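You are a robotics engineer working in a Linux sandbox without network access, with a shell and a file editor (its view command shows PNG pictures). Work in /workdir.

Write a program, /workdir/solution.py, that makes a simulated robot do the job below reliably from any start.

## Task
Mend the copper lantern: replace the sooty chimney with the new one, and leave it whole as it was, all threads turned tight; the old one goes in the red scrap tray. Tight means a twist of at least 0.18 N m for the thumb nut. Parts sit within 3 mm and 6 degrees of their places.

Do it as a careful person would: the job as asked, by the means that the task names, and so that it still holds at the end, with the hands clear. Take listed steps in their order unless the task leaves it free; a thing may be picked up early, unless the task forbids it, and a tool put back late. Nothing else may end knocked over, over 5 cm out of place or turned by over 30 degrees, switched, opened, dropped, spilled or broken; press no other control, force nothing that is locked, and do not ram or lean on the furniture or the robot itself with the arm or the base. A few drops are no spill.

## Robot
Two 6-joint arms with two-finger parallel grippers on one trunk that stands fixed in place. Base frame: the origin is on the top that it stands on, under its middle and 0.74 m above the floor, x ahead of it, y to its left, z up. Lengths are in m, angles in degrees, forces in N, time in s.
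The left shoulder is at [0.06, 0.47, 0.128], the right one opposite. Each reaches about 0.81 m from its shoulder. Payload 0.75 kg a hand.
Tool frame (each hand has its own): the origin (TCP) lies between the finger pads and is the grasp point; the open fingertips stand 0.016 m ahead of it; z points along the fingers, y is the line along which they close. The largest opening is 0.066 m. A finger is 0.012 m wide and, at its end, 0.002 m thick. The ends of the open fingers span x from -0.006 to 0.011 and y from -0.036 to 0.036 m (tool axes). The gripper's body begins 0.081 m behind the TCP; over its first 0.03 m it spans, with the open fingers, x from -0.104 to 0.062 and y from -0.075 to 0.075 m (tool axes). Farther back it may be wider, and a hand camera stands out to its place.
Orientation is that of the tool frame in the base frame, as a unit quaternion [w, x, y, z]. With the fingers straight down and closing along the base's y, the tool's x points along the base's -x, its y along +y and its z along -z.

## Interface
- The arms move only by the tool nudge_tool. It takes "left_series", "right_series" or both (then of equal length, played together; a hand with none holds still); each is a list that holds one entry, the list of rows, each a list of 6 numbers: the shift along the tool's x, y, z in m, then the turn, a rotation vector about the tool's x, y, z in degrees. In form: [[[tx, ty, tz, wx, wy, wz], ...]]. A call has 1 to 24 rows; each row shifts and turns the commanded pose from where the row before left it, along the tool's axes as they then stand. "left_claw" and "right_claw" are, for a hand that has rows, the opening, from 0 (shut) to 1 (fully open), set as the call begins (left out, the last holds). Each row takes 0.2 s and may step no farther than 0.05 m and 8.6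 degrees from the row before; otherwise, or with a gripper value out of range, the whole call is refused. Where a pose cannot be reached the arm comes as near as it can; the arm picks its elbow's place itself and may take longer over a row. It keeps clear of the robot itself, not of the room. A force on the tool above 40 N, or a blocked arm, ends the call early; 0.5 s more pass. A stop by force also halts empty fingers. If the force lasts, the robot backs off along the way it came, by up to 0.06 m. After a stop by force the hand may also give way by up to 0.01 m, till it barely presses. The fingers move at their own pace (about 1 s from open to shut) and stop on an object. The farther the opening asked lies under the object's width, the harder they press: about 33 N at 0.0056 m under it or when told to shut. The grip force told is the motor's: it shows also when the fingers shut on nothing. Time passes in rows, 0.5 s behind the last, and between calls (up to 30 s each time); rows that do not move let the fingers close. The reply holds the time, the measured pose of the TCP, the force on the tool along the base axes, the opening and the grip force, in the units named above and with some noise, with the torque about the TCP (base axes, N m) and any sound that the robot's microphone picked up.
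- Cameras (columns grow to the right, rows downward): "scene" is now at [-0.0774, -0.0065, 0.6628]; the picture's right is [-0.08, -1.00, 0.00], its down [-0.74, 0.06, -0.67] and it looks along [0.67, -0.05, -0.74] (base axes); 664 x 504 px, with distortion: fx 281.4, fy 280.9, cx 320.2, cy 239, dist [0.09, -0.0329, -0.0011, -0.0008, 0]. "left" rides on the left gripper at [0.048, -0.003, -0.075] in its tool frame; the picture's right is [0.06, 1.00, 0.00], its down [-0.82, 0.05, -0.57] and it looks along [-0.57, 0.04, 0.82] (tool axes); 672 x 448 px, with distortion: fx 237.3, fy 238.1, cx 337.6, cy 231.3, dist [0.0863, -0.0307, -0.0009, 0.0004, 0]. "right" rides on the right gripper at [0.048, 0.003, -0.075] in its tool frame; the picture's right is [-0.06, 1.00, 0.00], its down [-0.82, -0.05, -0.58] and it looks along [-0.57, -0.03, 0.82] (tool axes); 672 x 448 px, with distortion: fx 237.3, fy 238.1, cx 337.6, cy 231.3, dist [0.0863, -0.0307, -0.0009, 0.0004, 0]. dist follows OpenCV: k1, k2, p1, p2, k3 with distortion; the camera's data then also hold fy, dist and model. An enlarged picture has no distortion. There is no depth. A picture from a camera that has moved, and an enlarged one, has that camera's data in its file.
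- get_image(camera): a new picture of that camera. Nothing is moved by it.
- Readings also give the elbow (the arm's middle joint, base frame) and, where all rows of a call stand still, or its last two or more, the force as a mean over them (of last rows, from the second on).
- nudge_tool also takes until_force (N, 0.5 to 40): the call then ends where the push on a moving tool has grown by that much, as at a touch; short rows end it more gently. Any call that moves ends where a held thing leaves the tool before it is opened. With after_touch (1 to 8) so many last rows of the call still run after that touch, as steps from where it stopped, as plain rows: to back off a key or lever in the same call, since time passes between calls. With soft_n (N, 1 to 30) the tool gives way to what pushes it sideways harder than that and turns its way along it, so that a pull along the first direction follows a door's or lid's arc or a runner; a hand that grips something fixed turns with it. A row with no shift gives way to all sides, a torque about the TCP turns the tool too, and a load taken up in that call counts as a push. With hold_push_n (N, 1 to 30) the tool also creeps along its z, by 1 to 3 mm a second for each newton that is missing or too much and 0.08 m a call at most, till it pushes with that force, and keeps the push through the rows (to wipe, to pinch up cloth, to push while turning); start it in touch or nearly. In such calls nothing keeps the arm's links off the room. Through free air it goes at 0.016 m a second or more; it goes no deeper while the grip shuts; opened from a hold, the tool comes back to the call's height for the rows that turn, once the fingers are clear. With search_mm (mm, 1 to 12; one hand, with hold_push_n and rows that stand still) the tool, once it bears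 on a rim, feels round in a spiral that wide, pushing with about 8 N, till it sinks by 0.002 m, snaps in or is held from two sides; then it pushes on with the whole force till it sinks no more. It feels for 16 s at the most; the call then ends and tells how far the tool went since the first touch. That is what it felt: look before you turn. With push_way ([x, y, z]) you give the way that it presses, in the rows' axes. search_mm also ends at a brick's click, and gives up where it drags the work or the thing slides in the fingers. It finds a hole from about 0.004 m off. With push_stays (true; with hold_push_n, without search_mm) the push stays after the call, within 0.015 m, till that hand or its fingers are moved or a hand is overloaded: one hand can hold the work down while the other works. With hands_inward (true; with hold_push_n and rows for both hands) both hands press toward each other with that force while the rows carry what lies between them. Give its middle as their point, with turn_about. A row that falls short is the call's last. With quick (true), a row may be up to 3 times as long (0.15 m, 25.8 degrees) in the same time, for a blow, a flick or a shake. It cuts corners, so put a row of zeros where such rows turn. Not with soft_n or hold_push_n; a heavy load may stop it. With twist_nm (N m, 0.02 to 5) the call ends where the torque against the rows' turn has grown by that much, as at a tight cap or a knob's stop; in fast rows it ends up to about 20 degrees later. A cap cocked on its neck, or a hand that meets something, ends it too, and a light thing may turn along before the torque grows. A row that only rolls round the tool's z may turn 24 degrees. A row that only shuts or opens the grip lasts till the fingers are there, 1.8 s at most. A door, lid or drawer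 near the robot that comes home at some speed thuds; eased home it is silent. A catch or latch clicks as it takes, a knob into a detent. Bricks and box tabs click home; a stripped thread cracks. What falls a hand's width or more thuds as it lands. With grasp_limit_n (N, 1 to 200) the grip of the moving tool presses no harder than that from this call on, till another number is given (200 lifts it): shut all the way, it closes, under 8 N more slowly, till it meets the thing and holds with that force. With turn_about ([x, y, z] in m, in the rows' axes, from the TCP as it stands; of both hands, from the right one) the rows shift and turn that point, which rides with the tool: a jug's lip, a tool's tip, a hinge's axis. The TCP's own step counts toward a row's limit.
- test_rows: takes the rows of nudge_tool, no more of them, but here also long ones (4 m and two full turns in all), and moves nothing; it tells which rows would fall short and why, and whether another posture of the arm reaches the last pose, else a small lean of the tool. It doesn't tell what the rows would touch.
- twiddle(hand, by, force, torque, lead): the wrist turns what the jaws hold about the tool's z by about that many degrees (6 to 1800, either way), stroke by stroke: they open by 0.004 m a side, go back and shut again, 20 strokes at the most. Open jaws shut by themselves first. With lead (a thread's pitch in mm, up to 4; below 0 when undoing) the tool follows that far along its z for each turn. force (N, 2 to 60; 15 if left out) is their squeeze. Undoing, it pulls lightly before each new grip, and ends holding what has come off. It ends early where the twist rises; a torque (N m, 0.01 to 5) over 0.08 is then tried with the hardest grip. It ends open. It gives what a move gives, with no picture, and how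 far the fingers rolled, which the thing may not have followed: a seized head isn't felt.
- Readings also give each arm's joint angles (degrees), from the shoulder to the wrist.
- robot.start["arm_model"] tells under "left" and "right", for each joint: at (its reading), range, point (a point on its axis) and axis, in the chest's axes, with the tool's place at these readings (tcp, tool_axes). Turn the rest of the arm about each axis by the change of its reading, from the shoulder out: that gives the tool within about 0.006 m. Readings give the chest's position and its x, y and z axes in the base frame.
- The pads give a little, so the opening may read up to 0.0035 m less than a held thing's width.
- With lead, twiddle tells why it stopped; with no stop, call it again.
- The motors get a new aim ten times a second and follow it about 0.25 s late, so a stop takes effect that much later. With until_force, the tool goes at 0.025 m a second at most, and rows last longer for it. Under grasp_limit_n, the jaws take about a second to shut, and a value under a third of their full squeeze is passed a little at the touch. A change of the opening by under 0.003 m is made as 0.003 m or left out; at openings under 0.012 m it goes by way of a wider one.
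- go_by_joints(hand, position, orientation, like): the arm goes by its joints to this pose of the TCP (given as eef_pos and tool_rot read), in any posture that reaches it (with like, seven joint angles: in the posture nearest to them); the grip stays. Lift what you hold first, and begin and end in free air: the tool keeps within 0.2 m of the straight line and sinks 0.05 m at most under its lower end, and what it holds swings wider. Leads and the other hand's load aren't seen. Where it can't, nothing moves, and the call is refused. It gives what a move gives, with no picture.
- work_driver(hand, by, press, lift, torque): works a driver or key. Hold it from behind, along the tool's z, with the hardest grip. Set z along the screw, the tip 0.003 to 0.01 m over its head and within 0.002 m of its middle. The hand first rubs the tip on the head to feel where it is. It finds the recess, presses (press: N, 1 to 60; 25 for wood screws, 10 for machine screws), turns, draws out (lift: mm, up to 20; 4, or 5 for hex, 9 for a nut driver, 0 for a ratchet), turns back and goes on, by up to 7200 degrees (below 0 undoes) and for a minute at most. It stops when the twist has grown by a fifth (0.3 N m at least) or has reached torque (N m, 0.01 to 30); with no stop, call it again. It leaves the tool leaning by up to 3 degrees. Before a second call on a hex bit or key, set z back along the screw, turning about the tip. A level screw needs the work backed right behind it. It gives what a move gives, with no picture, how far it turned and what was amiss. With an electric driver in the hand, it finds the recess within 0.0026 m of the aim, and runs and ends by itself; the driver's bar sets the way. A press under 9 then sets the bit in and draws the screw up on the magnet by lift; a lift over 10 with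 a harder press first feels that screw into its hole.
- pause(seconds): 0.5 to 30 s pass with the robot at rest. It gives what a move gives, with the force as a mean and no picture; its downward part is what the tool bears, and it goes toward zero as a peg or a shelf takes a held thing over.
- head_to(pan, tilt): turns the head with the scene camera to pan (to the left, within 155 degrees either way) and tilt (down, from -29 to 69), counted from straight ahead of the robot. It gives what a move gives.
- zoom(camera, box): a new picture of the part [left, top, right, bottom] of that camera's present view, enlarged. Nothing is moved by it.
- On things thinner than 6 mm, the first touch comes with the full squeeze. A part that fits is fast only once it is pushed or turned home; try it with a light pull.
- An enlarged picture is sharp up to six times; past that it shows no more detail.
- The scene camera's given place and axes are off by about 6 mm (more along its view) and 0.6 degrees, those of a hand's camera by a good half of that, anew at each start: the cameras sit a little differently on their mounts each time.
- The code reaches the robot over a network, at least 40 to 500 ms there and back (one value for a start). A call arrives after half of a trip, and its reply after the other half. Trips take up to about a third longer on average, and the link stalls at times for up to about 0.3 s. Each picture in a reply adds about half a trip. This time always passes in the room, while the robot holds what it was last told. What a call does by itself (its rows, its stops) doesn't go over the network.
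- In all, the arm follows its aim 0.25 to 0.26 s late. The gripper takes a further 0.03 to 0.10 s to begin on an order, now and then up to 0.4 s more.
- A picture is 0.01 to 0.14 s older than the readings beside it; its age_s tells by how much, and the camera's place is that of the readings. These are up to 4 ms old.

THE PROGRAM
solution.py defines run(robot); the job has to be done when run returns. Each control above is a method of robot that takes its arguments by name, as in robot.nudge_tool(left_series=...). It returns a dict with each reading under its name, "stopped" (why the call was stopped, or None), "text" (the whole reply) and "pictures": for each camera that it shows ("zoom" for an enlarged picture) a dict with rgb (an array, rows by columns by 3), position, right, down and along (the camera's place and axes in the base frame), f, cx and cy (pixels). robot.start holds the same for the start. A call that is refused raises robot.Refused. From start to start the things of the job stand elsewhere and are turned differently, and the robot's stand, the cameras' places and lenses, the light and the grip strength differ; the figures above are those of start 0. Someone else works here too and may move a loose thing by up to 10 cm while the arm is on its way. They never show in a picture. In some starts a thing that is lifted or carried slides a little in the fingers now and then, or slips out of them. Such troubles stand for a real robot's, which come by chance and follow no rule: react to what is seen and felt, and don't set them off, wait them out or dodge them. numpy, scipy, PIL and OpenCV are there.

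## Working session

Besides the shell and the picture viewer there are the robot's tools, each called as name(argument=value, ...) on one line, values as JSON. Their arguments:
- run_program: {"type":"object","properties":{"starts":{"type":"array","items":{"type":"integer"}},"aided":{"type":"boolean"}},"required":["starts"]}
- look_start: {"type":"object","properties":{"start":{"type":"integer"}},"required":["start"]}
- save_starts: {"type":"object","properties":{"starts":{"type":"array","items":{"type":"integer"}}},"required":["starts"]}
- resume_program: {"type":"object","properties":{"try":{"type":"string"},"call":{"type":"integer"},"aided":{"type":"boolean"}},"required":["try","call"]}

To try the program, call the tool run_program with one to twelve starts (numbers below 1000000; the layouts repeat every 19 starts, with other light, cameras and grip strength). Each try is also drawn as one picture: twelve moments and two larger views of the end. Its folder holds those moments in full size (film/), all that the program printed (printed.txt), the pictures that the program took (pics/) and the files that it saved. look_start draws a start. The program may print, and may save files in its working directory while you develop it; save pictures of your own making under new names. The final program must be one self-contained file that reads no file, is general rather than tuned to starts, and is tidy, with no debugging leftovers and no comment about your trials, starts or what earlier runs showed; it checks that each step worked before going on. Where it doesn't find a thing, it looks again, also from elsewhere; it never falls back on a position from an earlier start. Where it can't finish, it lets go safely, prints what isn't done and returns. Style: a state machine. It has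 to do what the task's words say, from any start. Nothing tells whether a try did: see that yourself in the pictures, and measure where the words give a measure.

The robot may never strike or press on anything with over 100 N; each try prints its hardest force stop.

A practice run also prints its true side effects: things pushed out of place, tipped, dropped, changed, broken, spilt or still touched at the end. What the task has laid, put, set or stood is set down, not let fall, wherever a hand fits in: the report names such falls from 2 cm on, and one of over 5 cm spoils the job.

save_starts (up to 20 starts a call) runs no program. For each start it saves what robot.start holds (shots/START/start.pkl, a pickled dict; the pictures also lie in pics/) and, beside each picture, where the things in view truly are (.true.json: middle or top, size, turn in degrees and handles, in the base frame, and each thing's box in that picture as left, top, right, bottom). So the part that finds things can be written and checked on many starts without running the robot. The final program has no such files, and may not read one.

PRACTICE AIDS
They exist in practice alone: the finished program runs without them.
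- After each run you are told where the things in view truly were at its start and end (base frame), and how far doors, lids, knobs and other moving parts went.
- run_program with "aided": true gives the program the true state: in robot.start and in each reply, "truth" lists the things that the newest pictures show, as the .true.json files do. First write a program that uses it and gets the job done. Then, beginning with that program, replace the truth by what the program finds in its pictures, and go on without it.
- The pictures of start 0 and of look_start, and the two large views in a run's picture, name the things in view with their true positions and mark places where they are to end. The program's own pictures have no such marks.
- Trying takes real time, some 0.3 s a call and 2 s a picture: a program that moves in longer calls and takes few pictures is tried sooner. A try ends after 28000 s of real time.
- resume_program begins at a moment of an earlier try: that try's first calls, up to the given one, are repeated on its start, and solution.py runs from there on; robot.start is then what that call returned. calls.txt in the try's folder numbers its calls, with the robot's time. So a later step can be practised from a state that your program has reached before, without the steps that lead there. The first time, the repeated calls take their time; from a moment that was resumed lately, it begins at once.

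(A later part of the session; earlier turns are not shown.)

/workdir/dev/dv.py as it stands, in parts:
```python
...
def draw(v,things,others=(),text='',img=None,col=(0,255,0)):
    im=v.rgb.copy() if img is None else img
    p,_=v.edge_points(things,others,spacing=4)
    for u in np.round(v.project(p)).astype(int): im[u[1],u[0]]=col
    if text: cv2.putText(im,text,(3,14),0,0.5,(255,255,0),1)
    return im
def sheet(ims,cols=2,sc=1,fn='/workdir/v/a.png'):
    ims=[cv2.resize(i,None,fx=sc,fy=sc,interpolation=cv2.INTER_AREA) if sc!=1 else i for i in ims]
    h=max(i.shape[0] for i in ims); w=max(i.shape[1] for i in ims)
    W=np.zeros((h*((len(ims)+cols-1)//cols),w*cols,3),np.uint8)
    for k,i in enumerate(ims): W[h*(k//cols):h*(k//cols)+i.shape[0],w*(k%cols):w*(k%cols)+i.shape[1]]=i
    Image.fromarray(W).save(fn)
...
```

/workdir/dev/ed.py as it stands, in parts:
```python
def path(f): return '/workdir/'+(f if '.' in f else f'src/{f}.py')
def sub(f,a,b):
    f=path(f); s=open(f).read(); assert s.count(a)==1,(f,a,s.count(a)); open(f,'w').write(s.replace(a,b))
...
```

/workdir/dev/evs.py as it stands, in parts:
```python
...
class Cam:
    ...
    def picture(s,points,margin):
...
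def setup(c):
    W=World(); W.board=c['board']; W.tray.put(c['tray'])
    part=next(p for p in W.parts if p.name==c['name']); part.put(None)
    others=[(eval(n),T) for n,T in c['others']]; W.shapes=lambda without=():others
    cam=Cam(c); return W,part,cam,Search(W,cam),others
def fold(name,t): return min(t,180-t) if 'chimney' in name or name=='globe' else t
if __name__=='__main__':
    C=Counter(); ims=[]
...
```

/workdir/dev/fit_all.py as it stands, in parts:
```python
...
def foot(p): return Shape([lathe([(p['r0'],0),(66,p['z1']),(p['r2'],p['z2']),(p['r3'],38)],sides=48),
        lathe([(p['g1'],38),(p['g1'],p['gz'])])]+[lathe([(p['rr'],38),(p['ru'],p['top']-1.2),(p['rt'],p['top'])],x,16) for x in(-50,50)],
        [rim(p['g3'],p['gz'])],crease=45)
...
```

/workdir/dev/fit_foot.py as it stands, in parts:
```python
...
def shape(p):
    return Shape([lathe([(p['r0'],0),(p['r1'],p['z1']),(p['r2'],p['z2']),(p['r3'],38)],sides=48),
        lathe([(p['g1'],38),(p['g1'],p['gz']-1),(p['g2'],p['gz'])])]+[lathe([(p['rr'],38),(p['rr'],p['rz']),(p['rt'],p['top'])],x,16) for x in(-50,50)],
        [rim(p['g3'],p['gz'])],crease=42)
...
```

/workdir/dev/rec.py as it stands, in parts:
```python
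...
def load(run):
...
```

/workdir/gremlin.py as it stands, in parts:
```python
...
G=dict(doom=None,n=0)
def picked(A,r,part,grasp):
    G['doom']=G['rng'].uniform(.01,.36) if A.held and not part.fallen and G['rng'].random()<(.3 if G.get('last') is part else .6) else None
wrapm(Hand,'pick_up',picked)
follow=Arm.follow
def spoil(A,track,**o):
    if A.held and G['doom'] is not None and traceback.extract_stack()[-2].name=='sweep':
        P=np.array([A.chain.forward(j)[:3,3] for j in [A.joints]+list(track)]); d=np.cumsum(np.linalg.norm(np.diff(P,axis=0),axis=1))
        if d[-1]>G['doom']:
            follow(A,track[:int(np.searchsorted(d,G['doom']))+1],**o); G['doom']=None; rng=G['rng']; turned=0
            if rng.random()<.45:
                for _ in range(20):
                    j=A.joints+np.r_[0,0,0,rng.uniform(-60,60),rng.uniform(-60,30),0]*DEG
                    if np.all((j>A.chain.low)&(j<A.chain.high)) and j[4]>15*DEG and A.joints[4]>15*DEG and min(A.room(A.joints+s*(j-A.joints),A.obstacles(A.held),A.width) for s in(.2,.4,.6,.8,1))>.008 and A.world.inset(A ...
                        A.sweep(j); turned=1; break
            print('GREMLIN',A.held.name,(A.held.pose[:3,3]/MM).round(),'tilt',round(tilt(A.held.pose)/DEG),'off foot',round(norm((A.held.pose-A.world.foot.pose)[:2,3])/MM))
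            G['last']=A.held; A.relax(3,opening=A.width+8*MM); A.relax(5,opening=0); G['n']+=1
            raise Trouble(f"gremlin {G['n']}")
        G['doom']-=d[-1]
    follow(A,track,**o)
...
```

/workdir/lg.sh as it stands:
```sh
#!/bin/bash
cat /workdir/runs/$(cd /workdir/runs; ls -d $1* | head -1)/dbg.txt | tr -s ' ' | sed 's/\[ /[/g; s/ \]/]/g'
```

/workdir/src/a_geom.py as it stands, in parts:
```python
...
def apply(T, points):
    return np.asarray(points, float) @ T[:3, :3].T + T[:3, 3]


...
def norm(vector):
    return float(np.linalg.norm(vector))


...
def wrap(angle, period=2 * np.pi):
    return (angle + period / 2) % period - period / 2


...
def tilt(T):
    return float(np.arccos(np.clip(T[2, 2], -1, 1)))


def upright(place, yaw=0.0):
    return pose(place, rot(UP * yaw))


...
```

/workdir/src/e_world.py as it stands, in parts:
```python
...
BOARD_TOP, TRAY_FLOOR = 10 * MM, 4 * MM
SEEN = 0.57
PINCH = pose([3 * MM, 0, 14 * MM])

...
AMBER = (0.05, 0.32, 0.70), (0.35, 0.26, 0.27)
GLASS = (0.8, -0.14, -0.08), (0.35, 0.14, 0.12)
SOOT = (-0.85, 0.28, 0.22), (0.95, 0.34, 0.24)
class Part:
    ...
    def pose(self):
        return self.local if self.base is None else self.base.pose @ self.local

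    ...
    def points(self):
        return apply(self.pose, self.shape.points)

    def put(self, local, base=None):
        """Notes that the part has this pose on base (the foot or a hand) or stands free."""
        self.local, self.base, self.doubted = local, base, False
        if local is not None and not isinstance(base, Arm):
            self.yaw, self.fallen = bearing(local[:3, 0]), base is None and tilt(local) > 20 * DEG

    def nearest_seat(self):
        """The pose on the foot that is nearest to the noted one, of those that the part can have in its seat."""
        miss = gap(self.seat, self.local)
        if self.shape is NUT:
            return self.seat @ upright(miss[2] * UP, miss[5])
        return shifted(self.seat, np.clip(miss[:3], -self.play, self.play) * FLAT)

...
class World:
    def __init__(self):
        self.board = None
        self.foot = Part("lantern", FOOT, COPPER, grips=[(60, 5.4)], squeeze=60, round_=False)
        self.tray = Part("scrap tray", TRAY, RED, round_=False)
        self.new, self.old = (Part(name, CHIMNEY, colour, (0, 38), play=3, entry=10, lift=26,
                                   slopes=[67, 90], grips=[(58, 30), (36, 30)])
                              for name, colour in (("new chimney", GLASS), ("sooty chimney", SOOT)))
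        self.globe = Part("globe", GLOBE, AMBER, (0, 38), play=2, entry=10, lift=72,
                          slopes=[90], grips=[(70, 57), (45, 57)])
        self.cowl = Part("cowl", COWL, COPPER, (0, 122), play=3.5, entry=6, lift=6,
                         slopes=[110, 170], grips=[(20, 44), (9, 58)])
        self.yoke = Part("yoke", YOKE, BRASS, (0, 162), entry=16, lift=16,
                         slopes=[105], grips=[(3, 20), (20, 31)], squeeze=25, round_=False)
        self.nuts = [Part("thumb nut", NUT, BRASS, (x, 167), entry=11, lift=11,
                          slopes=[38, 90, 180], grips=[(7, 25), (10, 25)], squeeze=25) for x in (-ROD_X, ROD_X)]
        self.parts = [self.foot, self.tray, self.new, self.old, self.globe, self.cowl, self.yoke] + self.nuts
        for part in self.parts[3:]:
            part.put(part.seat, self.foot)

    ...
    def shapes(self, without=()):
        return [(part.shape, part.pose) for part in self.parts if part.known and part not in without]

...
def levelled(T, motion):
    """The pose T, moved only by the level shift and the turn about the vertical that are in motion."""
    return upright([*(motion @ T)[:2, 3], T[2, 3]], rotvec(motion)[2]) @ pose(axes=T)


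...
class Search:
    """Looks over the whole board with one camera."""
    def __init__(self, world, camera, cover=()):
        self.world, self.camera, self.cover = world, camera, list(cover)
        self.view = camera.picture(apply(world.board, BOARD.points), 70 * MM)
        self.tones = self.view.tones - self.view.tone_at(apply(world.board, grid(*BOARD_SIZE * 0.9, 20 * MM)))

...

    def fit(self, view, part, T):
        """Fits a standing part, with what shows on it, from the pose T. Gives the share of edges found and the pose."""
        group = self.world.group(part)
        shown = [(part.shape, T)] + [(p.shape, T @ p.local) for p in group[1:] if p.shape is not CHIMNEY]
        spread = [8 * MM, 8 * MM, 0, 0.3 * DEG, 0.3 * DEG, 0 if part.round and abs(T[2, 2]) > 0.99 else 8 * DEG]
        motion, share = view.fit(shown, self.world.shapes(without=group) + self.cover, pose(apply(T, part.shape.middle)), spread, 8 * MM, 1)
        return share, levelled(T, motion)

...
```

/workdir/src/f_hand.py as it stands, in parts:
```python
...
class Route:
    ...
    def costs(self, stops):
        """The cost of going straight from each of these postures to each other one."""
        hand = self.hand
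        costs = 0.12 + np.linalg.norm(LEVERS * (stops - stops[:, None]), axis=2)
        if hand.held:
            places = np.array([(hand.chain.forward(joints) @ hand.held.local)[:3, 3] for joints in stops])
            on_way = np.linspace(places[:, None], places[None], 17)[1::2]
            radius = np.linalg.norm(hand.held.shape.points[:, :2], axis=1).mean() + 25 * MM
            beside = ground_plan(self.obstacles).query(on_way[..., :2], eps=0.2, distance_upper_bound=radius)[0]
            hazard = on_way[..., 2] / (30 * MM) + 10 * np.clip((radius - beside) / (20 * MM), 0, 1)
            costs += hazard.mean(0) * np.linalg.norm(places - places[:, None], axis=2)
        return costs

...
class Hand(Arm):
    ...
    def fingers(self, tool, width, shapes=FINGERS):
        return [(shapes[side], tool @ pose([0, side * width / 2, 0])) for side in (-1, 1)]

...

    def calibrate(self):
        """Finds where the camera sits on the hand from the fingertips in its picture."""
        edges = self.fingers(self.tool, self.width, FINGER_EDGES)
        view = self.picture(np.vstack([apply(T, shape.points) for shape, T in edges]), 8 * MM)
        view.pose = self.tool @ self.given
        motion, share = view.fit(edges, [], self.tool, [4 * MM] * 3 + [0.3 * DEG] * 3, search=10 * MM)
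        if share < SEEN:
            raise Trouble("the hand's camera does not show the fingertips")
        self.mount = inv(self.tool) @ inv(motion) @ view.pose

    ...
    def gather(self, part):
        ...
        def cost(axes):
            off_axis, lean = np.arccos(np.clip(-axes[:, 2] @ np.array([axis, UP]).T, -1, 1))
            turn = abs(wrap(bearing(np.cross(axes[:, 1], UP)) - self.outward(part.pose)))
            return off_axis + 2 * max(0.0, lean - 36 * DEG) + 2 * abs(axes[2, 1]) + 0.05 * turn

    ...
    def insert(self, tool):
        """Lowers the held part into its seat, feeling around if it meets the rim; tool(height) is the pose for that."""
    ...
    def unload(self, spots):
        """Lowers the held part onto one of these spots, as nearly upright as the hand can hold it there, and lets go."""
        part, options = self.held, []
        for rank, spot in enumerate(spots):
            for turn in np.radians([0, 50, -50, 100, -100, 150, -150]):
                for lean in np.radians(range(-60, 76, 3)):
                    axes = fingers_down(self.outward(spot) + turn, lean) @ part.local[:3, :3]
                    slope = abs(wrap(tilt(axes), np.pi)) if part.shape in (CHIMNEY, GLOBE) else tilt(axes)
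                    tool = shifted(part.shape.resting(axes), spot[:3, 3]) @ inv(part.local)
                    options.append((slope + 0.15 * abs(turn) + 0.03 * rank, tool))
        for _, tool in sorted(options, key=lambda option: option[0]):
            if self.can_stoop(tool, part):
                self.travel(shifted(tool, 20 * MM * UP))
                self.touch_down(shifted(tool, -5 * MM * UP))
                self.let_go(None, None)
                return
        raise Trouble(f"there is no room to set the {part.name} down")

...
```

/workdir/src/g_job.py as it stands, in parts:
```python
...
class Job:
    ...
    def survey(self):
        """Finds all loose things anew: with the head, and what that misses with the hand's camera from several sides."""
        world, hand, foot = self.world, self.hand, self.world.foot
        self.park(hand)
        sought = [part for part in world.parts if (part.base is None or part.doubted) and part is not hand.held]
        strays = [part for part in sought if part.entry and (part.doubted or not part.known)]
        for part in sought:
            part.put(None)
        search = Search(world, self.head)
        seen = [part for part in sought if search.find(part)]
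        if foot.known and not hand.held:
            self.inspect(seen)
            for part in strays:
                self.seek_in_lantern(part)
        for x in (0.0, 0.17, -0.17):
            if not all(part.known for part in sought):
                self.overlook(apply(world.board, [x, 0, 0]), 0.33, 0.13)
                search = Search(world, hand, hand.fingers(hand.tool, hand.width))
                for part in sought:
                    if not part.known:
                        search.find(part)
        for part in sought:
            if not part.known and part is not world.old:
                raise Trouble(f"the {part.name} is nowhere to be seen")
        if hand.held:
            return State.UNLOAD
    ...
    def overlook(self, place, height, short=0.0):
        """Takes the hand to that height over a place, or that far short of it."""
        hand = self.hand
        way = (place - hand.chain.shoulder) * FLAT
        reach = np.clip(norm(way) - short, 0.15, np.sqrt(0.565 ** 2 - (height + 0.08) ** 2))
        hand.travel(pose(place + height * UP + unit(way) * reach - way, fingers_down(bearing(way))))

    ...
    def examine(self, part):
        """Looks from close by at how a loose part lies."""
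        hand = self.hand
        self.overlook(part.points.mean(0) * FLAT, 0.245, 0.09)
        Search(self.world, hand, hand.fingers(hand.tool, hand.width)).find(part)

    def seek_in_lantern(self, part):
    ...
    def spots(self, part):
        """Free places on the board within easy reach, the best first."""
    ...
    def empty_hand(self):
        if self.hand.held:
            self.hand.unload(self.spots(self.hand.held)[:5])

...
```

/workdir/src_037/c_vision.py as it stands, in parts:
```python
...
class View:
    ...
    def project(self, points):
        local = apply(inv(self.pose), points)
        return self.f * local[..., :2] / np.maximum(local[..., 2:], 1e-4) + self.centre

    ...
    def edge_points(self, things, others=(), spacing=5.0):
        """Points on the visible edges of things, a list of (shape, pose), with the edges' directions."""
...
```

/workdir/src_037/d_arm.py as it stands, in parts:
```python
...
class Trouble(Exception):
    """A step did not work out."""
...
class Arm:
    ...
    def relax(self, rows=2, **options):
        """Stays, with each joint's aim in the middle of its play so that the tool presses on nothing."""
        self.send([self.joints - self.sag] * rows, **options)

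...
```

View /workdir/v/a.png

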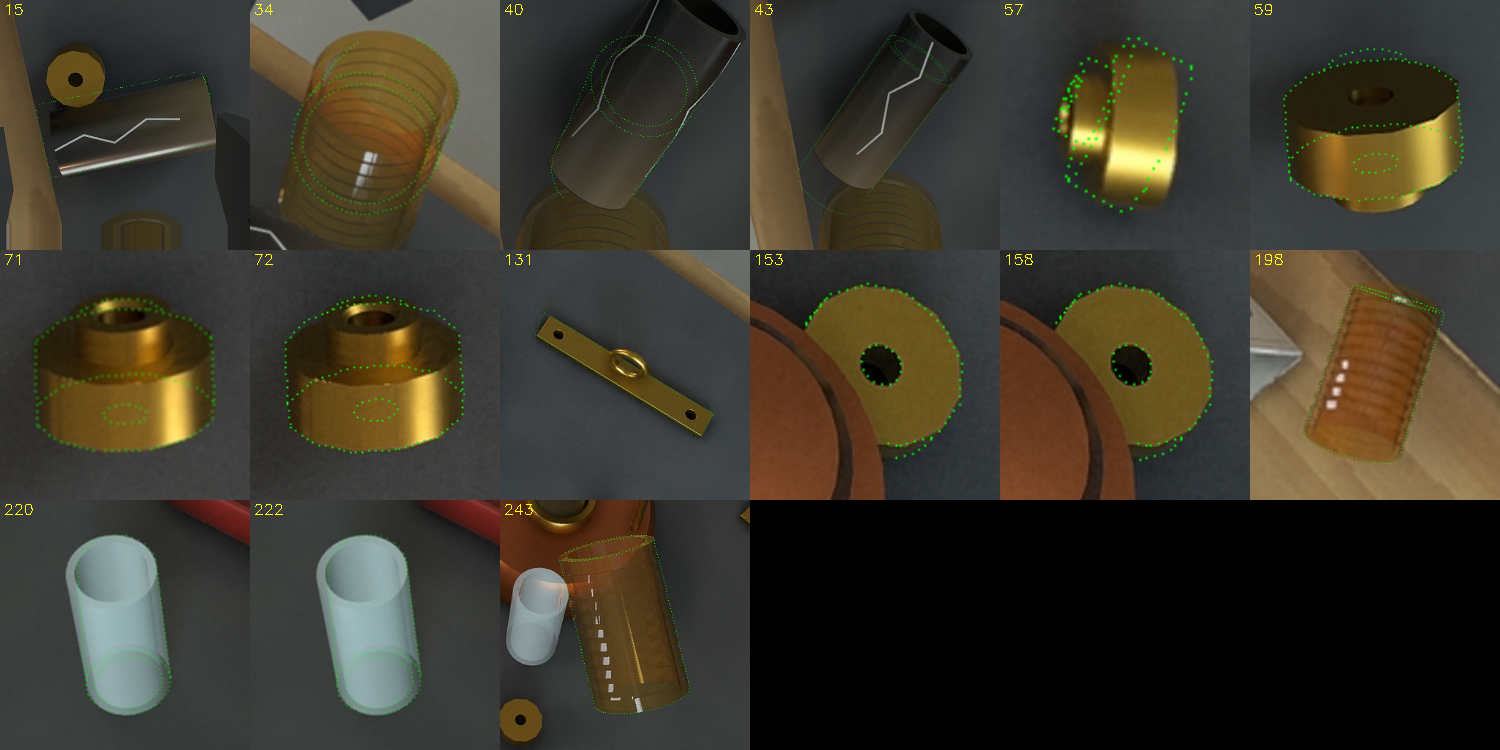

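```bash
cd /workdir; python - <<'EOF'
import sys; sys.path.insert(0,'dev')
from ed import *
s=open('src/e_world.py').read()
a=s.index('    def fit(self, view, part, T):')
s=s[:a]+'''    def fit(self, view, part, T, standing):
        """Fits a part, with what shows on it, from the pose T. Gives the weight of the edges found, their share and the pose."""
        group = self.world.group(part)
        shown = [(part.shape, T)] + [(p.shape, T @ p.local) for p in group[1:] if p.shape is not CHIMNEY]
        others = self.world.shapes(without=group) + self.cover
        rest = [0, 0.3 * DEG, 0.3 * DEG, 0 if part.round else 8 * DEG] if standing else [3 * MM] + [8 * DEG] * 3
        search = (20 * MM, 2) if part.colour is SOOT else (8 * MM, 1)
        motion, share = view.fit(shown, others, pose(apply(T, part.shape.middle)), [search[0]] * 2 + rest, *search)
        weight = (share - 0.3) * len(view.edge_points([(shape, motion @ U) for shape, U in shown], others)[0])
        if standing:
            return 1.3 * weight, share, levelled(T, motion)
        return weight * (tilt(motion @ T) > FALLEN), share, motion @ T

    def find(self, part):
        """Notes where the part is and gives True, if it is in sight. A known part is only sought near where it was."""
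        guesses = self.guesses(part, self.world.shapes(without=self.world.group(part)) + self.cover)
        guesses = [(score, T) for score, T in guesses if not part.known or norm(gap(part.pose, T)[:2]) < 0.15]
        for _ in range(3):
            if not guesses:
                break
            best, place = guesses[0]
            here = [norm(apply(T - place, part.shape.middle)) < 30 * MM for _, T in guesses]
            view = self.camera.picture(apply(place, part.shape.points), 25 * MM)
            starts = [T for (score, T), near in zip(guesses, here) if near and score > 0.7 * best]
            fits = [self.fit(view, part, T, True) for T in starts if tilt(T) < FALLEN]
            fits += [self.fit(view, part, T, False) for T in starts if len(part.slopes)]
            weight, share, T = max(fits, key=lambda fit: fit[0])
            if part.shape is FOOT:
                turned = (upright(T[:3, 3], part.yaw + turn * DEG) for turn in range(-90, 90, 6))
                weight, share, T = max((self.fit(view, part, guess, True) for guess in turned), key=lambda fit: fit[1])
            if weight > 20 and share > SEEN - 0.1 * (part.colour in (GLASS, AMBER) and best > 0.45):
                part.put(T)
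                return True
            guesses = [guess for guess, near in zip(guesses, here) if not near]
        return False
'''
open('src/e_world.py','w').write(s)
sub('e_world','SEEN = 0.57\n','SEEN, FALLEN = 0.57, 6 * DEG\n')
sub('e_world','tilt(local) > 20 * DEG','tilt(local) > FALLEN')
sub('e_world','self.world, self.camera, self.cover = world, camera, list(cover)','self.world, self.camera, self.cover = world, camera, [*cover]')
sub('e_world','slopes=[67, 90]','slopes=[55, 72, 90]')
sub('e_world','slopes=[90], grips=[(70','slopes=[55, 72, 90], grips=[(70')
sub('e_world','''    def nearest_seat(self):''','''    def off_end(self, angle):
        """An angle from the part's top, or from its nearer end if it is a tube, which stands on either."""
        return min(angle, np.pi - angle) if self.shape in (CHIMNEY, GLOBE) else angle

    def nearest_seat(self):''')
sub('e_world','camera, [*cover]','camera, list(cover)')
sub('f_hand','return off_axis + 2 * max','return part.off_end(off_axis) + 2 * max')
sub('f_hand','''                    slope = abs(wrap(tilt(axes), np.pi)) if part.shape in (CHIMNEY, GLOBE) else tilt(axes)
''','')
sub('f_hand','options.append((slope + 0.15 * abs(turn) + 0.03 * rank, tool))','options.append((part.off_end(tilt(axes)) + 0.06 * abs(turn) + 0.015 * rank, tool))')
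sub('g_job','self.spots(self.hand.held)[:5]','self.spots(self.hand.held)')
sub('g_job','''        strays = [part for part in sought if part.entry and (part.doubted or not part.known)]
''','''        missed = [part.name for part in sought if part.entry and (part.doubted or not part.known)]
        strays = [part for part in sought if part.name in missed]
''')
sub('g_job','search = Search(world, hand, hand.fingers(hand.tool, hand.width))','search = hand.search()')
sub('g_job','''        hand = self.hand
        self.overlook(part.points.mean(0) * FLAT, 0.245, 0.09)
        Search(self.world, hand, hand.fingers(hand.tool, hand.width)).find(part)
''','''        self.overlook(part.points.mean(0) * FLAT, 0.245, 0.09)
        self.hand.search().find(part)
''')
sub('f_hand','''    def calibrate(self):''','''    def search(self):
        return Search(self.world, self, self.fingers(self.tool, self.width) + [(MAST, np.eye(4))])

    def calibrate(self):''')
s=open('dev/evs.py').read()
a=s.index("if __name__")
s=s[:a]+'''def one(ic):
    i,c=ic; tag=f"#{i}# {c['run'][2:].replace('_start','s')} o{c['k']} {c['cam']} {c['name']}"
    if not all(any(w in tag for w in ws.split(',')) for ws in sys.argv[2:]): return None
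    W,part,cam,S,others=setup(c); S.cover=[(MAST,np.eye(4))]*(c['cam']=='hand'); t0=time.process_time(); r=S.find(part); dt=time.process_time()-t0; im=None
    if r:
        m=apply(part.pose,part.shape.middle)/MM; d,t,z=min((norm((m-p)[:2]),t,p[2]) for p,t in c['T']); f=tilt(part.pose)/DEG
        res='absent' if d>35 else 'ok' if abs(fold(c['name'],f)-fold(c['name'],t))<(9 if c['cam']=='hand' else 20) and part.fallen==(fold(c['name'],t)>9) else 'wrong'
        txt=f"got {f:.0f} true {t:.0f} d {d:.0f} dz {m[2]-z:.0f}"
    else: res,txt='none' if min(p[2] for p,t in c['T'])>-9 else 'ok',str([(p.astype(int).tolist(),int(t)) for p,t in c['T']])+(' (was found)' if c['F'] else '')
    if res!='ok' or os.environ.get('A'):
        im=dv.draw(cam.last,[(part.shape,part.pose)],others) if r else cam.last.rgb.copy()
        if r:
            px=cam.last.project(part.points); mid=(px.min(0)+px.max(0))/2; h=max(np.ptp(px,axis=0).max()*.8,50); im=cv2.getRectSubPix(im,(int(2*h),)*2,tuple(mid.round()+.5))
        im=cv2.resize(im,(250,250),interpolation=cv2.INTER_AREA if len(im)>250 else cv2.INTER_NEAREST); cv2.putText(im,f"{i} {c['cam']} {res} {txt[:16]}",(3,14),0,0.42,(255,255,0),1)
    return c,tag,res,txt,dt,im
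if __name__=='__main__':
    from multiprocessing import Pool
    cv2.setNumThreads(1); C=Counter(); ims=[]; D={}
    for c,tag,res,txt,dt,im in filter(None,Pool(2).map(one,list(enumerate(pickle.load(open(f'/workdir/v/{sys.argv[1]}.pkl','rb')))),2)):
        C[c['name'],c['cam'],res]+=1; D.setdefault((c['name'],c['cam']),[]).append(dt)
        if im is not None: print(tag,res,txt); ims.append(im)
    for k in sorted(D): print(*k,{x[2]:C[x] for x in C if x[:2]==k},'cpu',round(np.mean(D[k]),1),round(max(D[k]),1))
    if ims: dv.sheet(ims[:24],min(6,len(ims)))
'''
open('dev/evs.py','w').write(s)
EOF
cd dev; time OMP_NUM_THREADS=1 OPENBLAS_NUM_THREADS=1 python evs.py set37 | cut -c1-140
```

```text
#15# 7s11 o77 hand sooty chimney wrong got 80 true 90 d 5 dz -8
#34# 7s11 o233 head globe wrong got 54 true 0 d 17 dz 2
#37# 7s11 o252 head sooty chimney wrong got 53 true 90 d 5 dz 18
#40# 7s11 o273 hand sooty chimney wrong got 75 true 90 d 4 dz 6
#41# 7s11 o280 head sooty chimney wrong got 59 true 90 d 14 dz 18
#131# 7s18 o59 head yoke wrong got 103 true 0 d 5 dz -10
#153# 7s18 o168 head thumb nut wrong got 28 true 8 d 2 dz -1
#198# 7s20 o307 head globe wrong got 63 true 90 d 4 dz 9
#220# 7s7 o3 head new chimney wrong got 106 true 0 d 26 dz -22
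#222# 7s7 o24 head new chimney wrong got 106 true 0 d 24 dz -22
#242# 7s8 o82 head new chimney none [([180, -62, 46], 0)]
cowl hand {'ok': 8} cpu 2.0 4.3
cowl head {'ok': 10} cpu 2.9 3.2
globe hand {'ok': 1} cpu 7.9 7.9
globe head {'ok': 11, 'wrong': 2} cpu 4.4 5.9
new chimney hand {'ok': 38} cpu 2.1 4.6
new chimney head {'ok': 42, 'wrong': 2, 'none': 1} cpu 1.7 7.8
sooty chimney hand {'wrong': 2, 'ok': 12} cpu 3.9 13.9
sooty chimney head {'ok': 19, 'wrong': 2} cpu 3.5 7.7
thumb nut hand {'ok': 34} cpu 3.3 5.5
thumb nut head {'ok': 46, 'wrong': 1} cpu 2.6 3.2
yoke hand {'ok': 6} cpu 0.6 0.8
yoke head {'ok': 11, 'wrong': 1} cpu 0.9 1.5
real	5m32.709s
user	10m48.603s
sys	0m2.436s
```

View /workdir/v/a.png

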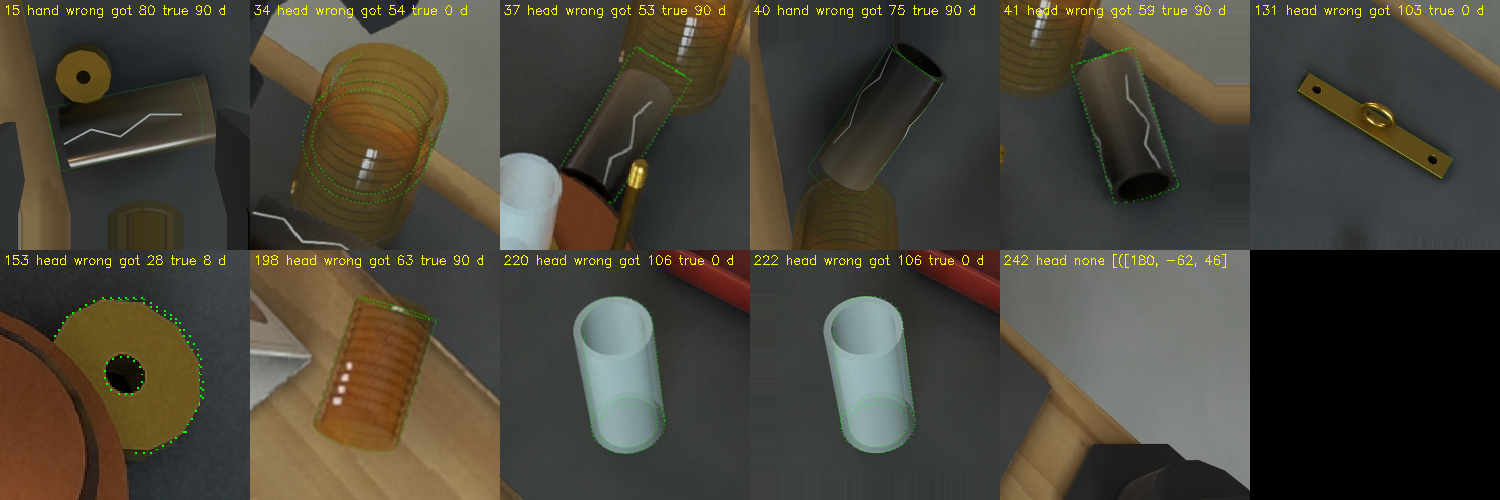

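```bash
cd /workdir; python - <<'EOF'
s=open('gremlin.py').read()
a=s.index("            follow(A,track[:int("); b=s.index("            raise Trouble(f")
s=s[:a]+'''            k=max(min(int(np.searchsorted(d,G['doom'])),len(track)-2),0); G['doom']=None
            if k: follow(A,track[:k],**o)
            print('GREMLIN',A.held.name,(A.held.pose[:3,3]/MM).round(),'tilt',round(tilt(A.held.pose)/DEG),'off foot',round(norm((A.held.pose-A.world.foot.pose)[:2,3])/MM))
            G['last']=A.held; follow(A,track[k:k+2],opening=A.width+6*MM); A.relax(5,opening=0); G['n']+=1
'''+s[b:]
s=s.replace("uniform(.01,.36)","uniform(.0,.36)").replace("(.3 if G.get('last') is part else .6)","(.1 if G.get('last') is part else .45)")
open('gremlin.py','w').write(s)
EOF
cp gremlin.py solution.py; cat dev/limit; cat gr.sh; (timeout 500 python dev/mk_fallen.py 1 2>&1 | tail -12 | cut -c1-160); rm -f *.st
```

```text
2300
#!/bin/bash
# drops of a gremlin run
for d in /workdir/runs/$1*; do n=$(basename $d); echo "== $n"; /workdir/lg.sh $n | awk '
/^GREMLIN/ {name=($2=="thumb")?"nut":$2; printf "\n%s", $0; k=0; next}
/^FIND/ {if (name!="" && index($0,name) && k<'${2:-5}') {k++; s=$0; sub(/FIND /,"",s); printf " | %s", s}; next}
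/^(GATHER|UNLOADED)/ {k=0; printf " | %s", $0; next}
/^[A-Z_]+: / {if ($0 !~ /gremlin/ && $0!=last) printf " | %s", substr($0,1,70); last=$0}
/^Assert|Error/ {printf " | %s", $0}' | sed -E 's/thumb nut|chimney//g; s/ True//g; s/\.( |\])/\1/g; s/  +/ /g; s/GREMLIN/G/'; echo; done
  File "/workdir/src/g_job.py", line 101, in survey
    self.examine(part)
    ~~~~~~~~~~~~^^^^^^
  File "/workdir/src/g_job.py", line 323, in examine
    self.hand.search().find(part)
    ~~~~~~~~~~~~~~~~^^
  File "/workdir/src/f_hand.py", line 122, in search
    return Search(self.world, self, self.fingers(self.tool, self.width) + [(MAST, np.eye(4))])
  File "/workdir/src/e_world.py", line 177, in __init__
    self.tones = self.view.tones - self.view.tone_at(apply(world.board, grid(*BOARD_SIZE * 0.9, 20 * MM)))
                 ^^^^^^^^^^^^^^^
AttributeError: 'int' object has no attribute 'tones'
```

```bash
cd /workdir; cat dev/mk_fallen.py; grep -n "Search" dev/mock.py
```

```text
import sys; sys.path[:0]=['/workdir/dev']
from mock import *
import io
rng=np.random.default_rng(int(sys.argv[1]))
h.S['robot']=Mock(); h.S['views']=None
for name,slope in [('new',90),('new',90),('globe',90),('cowl',110),('cowl',170),('yoke',105),('yoke',105),('yoke',105),('nut',38),('nut',90),('nut',180),('nut',180)]:
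    J=job(7); W=J.world; H=J.hand; so=sys.stdout; sys.stdout=b=io.StringIO(); t=time.time(); e=''
    J.prepare(); J.survey()
    p=W.nuts[0] if name=='nut' else getattr(W,name)
    while True:
        c=apply(W.board,[rng.uniform(-.3,.2),rng.uniform(-.15,.22),0])
        if norm((c-W.foot.pose[:3,3])[:2])>.07+p.shape.radius: break
    yaw=rng.uniform(-np.pi,np.pi)
    p.put(shifted(p.shape.resting(rot(UP*yaw)@rot(np.eye(3)[int(p.round)]*slope*DEG)),c*FLAT+W.level(c)*UP))
    info=f"{name} {slope} at {(c/MM).round()[:2]} lv {W.level(c)} reach {norm((c-H.chain.shoulder)[:2]):.2f} top {wrap(bearing(p.pose[:3,2])-H.outward(p.pose))/DEG:.0f}"
    def lg(local,base): 
        global info; info+=f" -> lean {np.arccos(-H.tool[2,2])/DEG:.0f} q {(H.joints[3:]/DEG).round()} tilt {tilt(H.held.pose)/DEG:.0f}"; Hand.let_go(H,local,base)
    H.let_go=lg; t=time.time()
    try:
        H.gather(p); info+=f" pick lean {np.arccos(-H.tool[2,2])/DEG:.0f} side {np.arcsin(H.tool[2,1])/DEG:.0f} q {(H.joints[3:]/DEG).round()}"; J.empty_hand()
    except Trouble as x: e=str(x)
    except Exception: e=traceback.format_exc()[-700:]
    sys.stdout=so; print(info,e,f'{time.time()-t:.0f}s',[l for l in b.getvalue().split('\n') if l.startswith(('JUMP','STRAI'))][1:])
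47:    g_job.Search=Se; return J
```

```bash
cd /workdir; sed -i 's/    g_job.Search=Se; return J/    import f_hand; f_hand.Search=g_job.Search=Se; return J/' dev/mock.py; export OMP_NUM_THREADS=1; (timeout 500 python dev/mk_fallen.py 2 > /tmp/f2.txt 2>&1 &) ; timeout 500 python dev/mk_fallen.py 1 2>&1 | tail -12 | sed -E 's/q \[[^]]*\]//g; s/ lv [0-9.]*//' | cut -c1-160; sleep 20; sed -E 's/q \[[^]]*\]//g; s/ lv [0-9.]*//' /tmp/f2.txt | cut -c1-160; rm -f *.st
```

```text
new 90 at [110.  12.] reach 0.48 top 150 pick lean 25 side -0  -> lean 66  tilt 179  7s []
new 90 at [431.  -0.] reach 0.60 top -83 pick lean 22 side 10  -> lean 69  tilt 1  3s []
globe 90 at [ 364. -216.] reach 0.40 top 57 pick lean 35 side 0  -> lean 54  tilt 179  3s []
cowl 110 at [377. -59.] reach 0.52 top -71 pick lean 35 side -0  -> lean 57  tilt 18  4s []
cowl 170 at [ 119. -265.] reach 0.21 top 179 pick lean 35 side 0  -> lean 48  tilt 87  4s []
yoke 105 at [  74. -128.] reach 0.34 top 106 pick lean 35 side -0  -> lean 45  tilt 25  7s []
yoke 105 at [92. 11.] reach 0.48 top -10 the hand cannot get at the fallen yoke 0s []
yoke 105 at [ 233. -278.] reach 0.26 top 33 pick lean 30 side -0  -> lean 45  tilt 30  7s []
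nut 38 at [ 329. -205.] reach 0.38 top -0 pick lean 28 side -0  -> lean 9  tilt 1  3s []
nut 90 at [291.  17.] reach 0.54 top 86 the hand cannot get at the fallen thumb nut 2s []
nut 180 at [  53. -265.] reach 0.20 top -107 pick lean 35 side 0  -> lean 54  tilt 91  5s []
nut 180 at [  31. -228.] reach 0.24 top 30 pick lean 35 side -0  -> lean 54  tilt 91  7s []
new 90 at [ 192. -247.] reach 0.26 top 61 pick lean 35 side 0  -> lean 51  tilt 176  3s []
new 90 at [  53. -228.] reach 0.24 top -11 pick lean 35 side -0  -> lean 54  tilt 1  4s []
globe 90 at [ 229. -337.] reach 0.22 top -129 pick lean 35 side 0  -> lean 54  tilt 179  10s []
cowl 110 at [ 117. -251.] reach 0.23 top -16 pick lean 36 side -9  -> lean 57  tilt 18  9s []
cowl 170 at [341. 103.] reach 0.64 top -103 pick lean 38 side -10  -> lean 48  tilt 97  12s []
yoke 105 at [ 153. -261.] reach 0.23 top -154 pick lean 35 side 0  -> lean 45  tilt 25  4s []
yoke 105 at [289. 101.] reach 0.61 top 138 the hand cannot get at the fallen yoke 0s []
yoke 105 at [381.  32.] reach 0.60 top -79 the hand cannot get at the fallen yoke 0s []
nut 38 at [ 188. -352.] reach 0.17 top -151 pick lean 18 side 0  -> lean 21  tilt 1  4s []
nut 90 at [312.  73.] reach 0.60 top 61 the hand cannot get at the fallen thumb nut 1s []
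nut 180 at [367.   2.] reach 0.56 top 84 pick lean 35 side 0  -> lean 42  tilt 103  5s []
nut 180 at [177.  16.] reach 0.50 top -77 pick lean 35 side 0  -> lean 54  tilt 91  6s []
```

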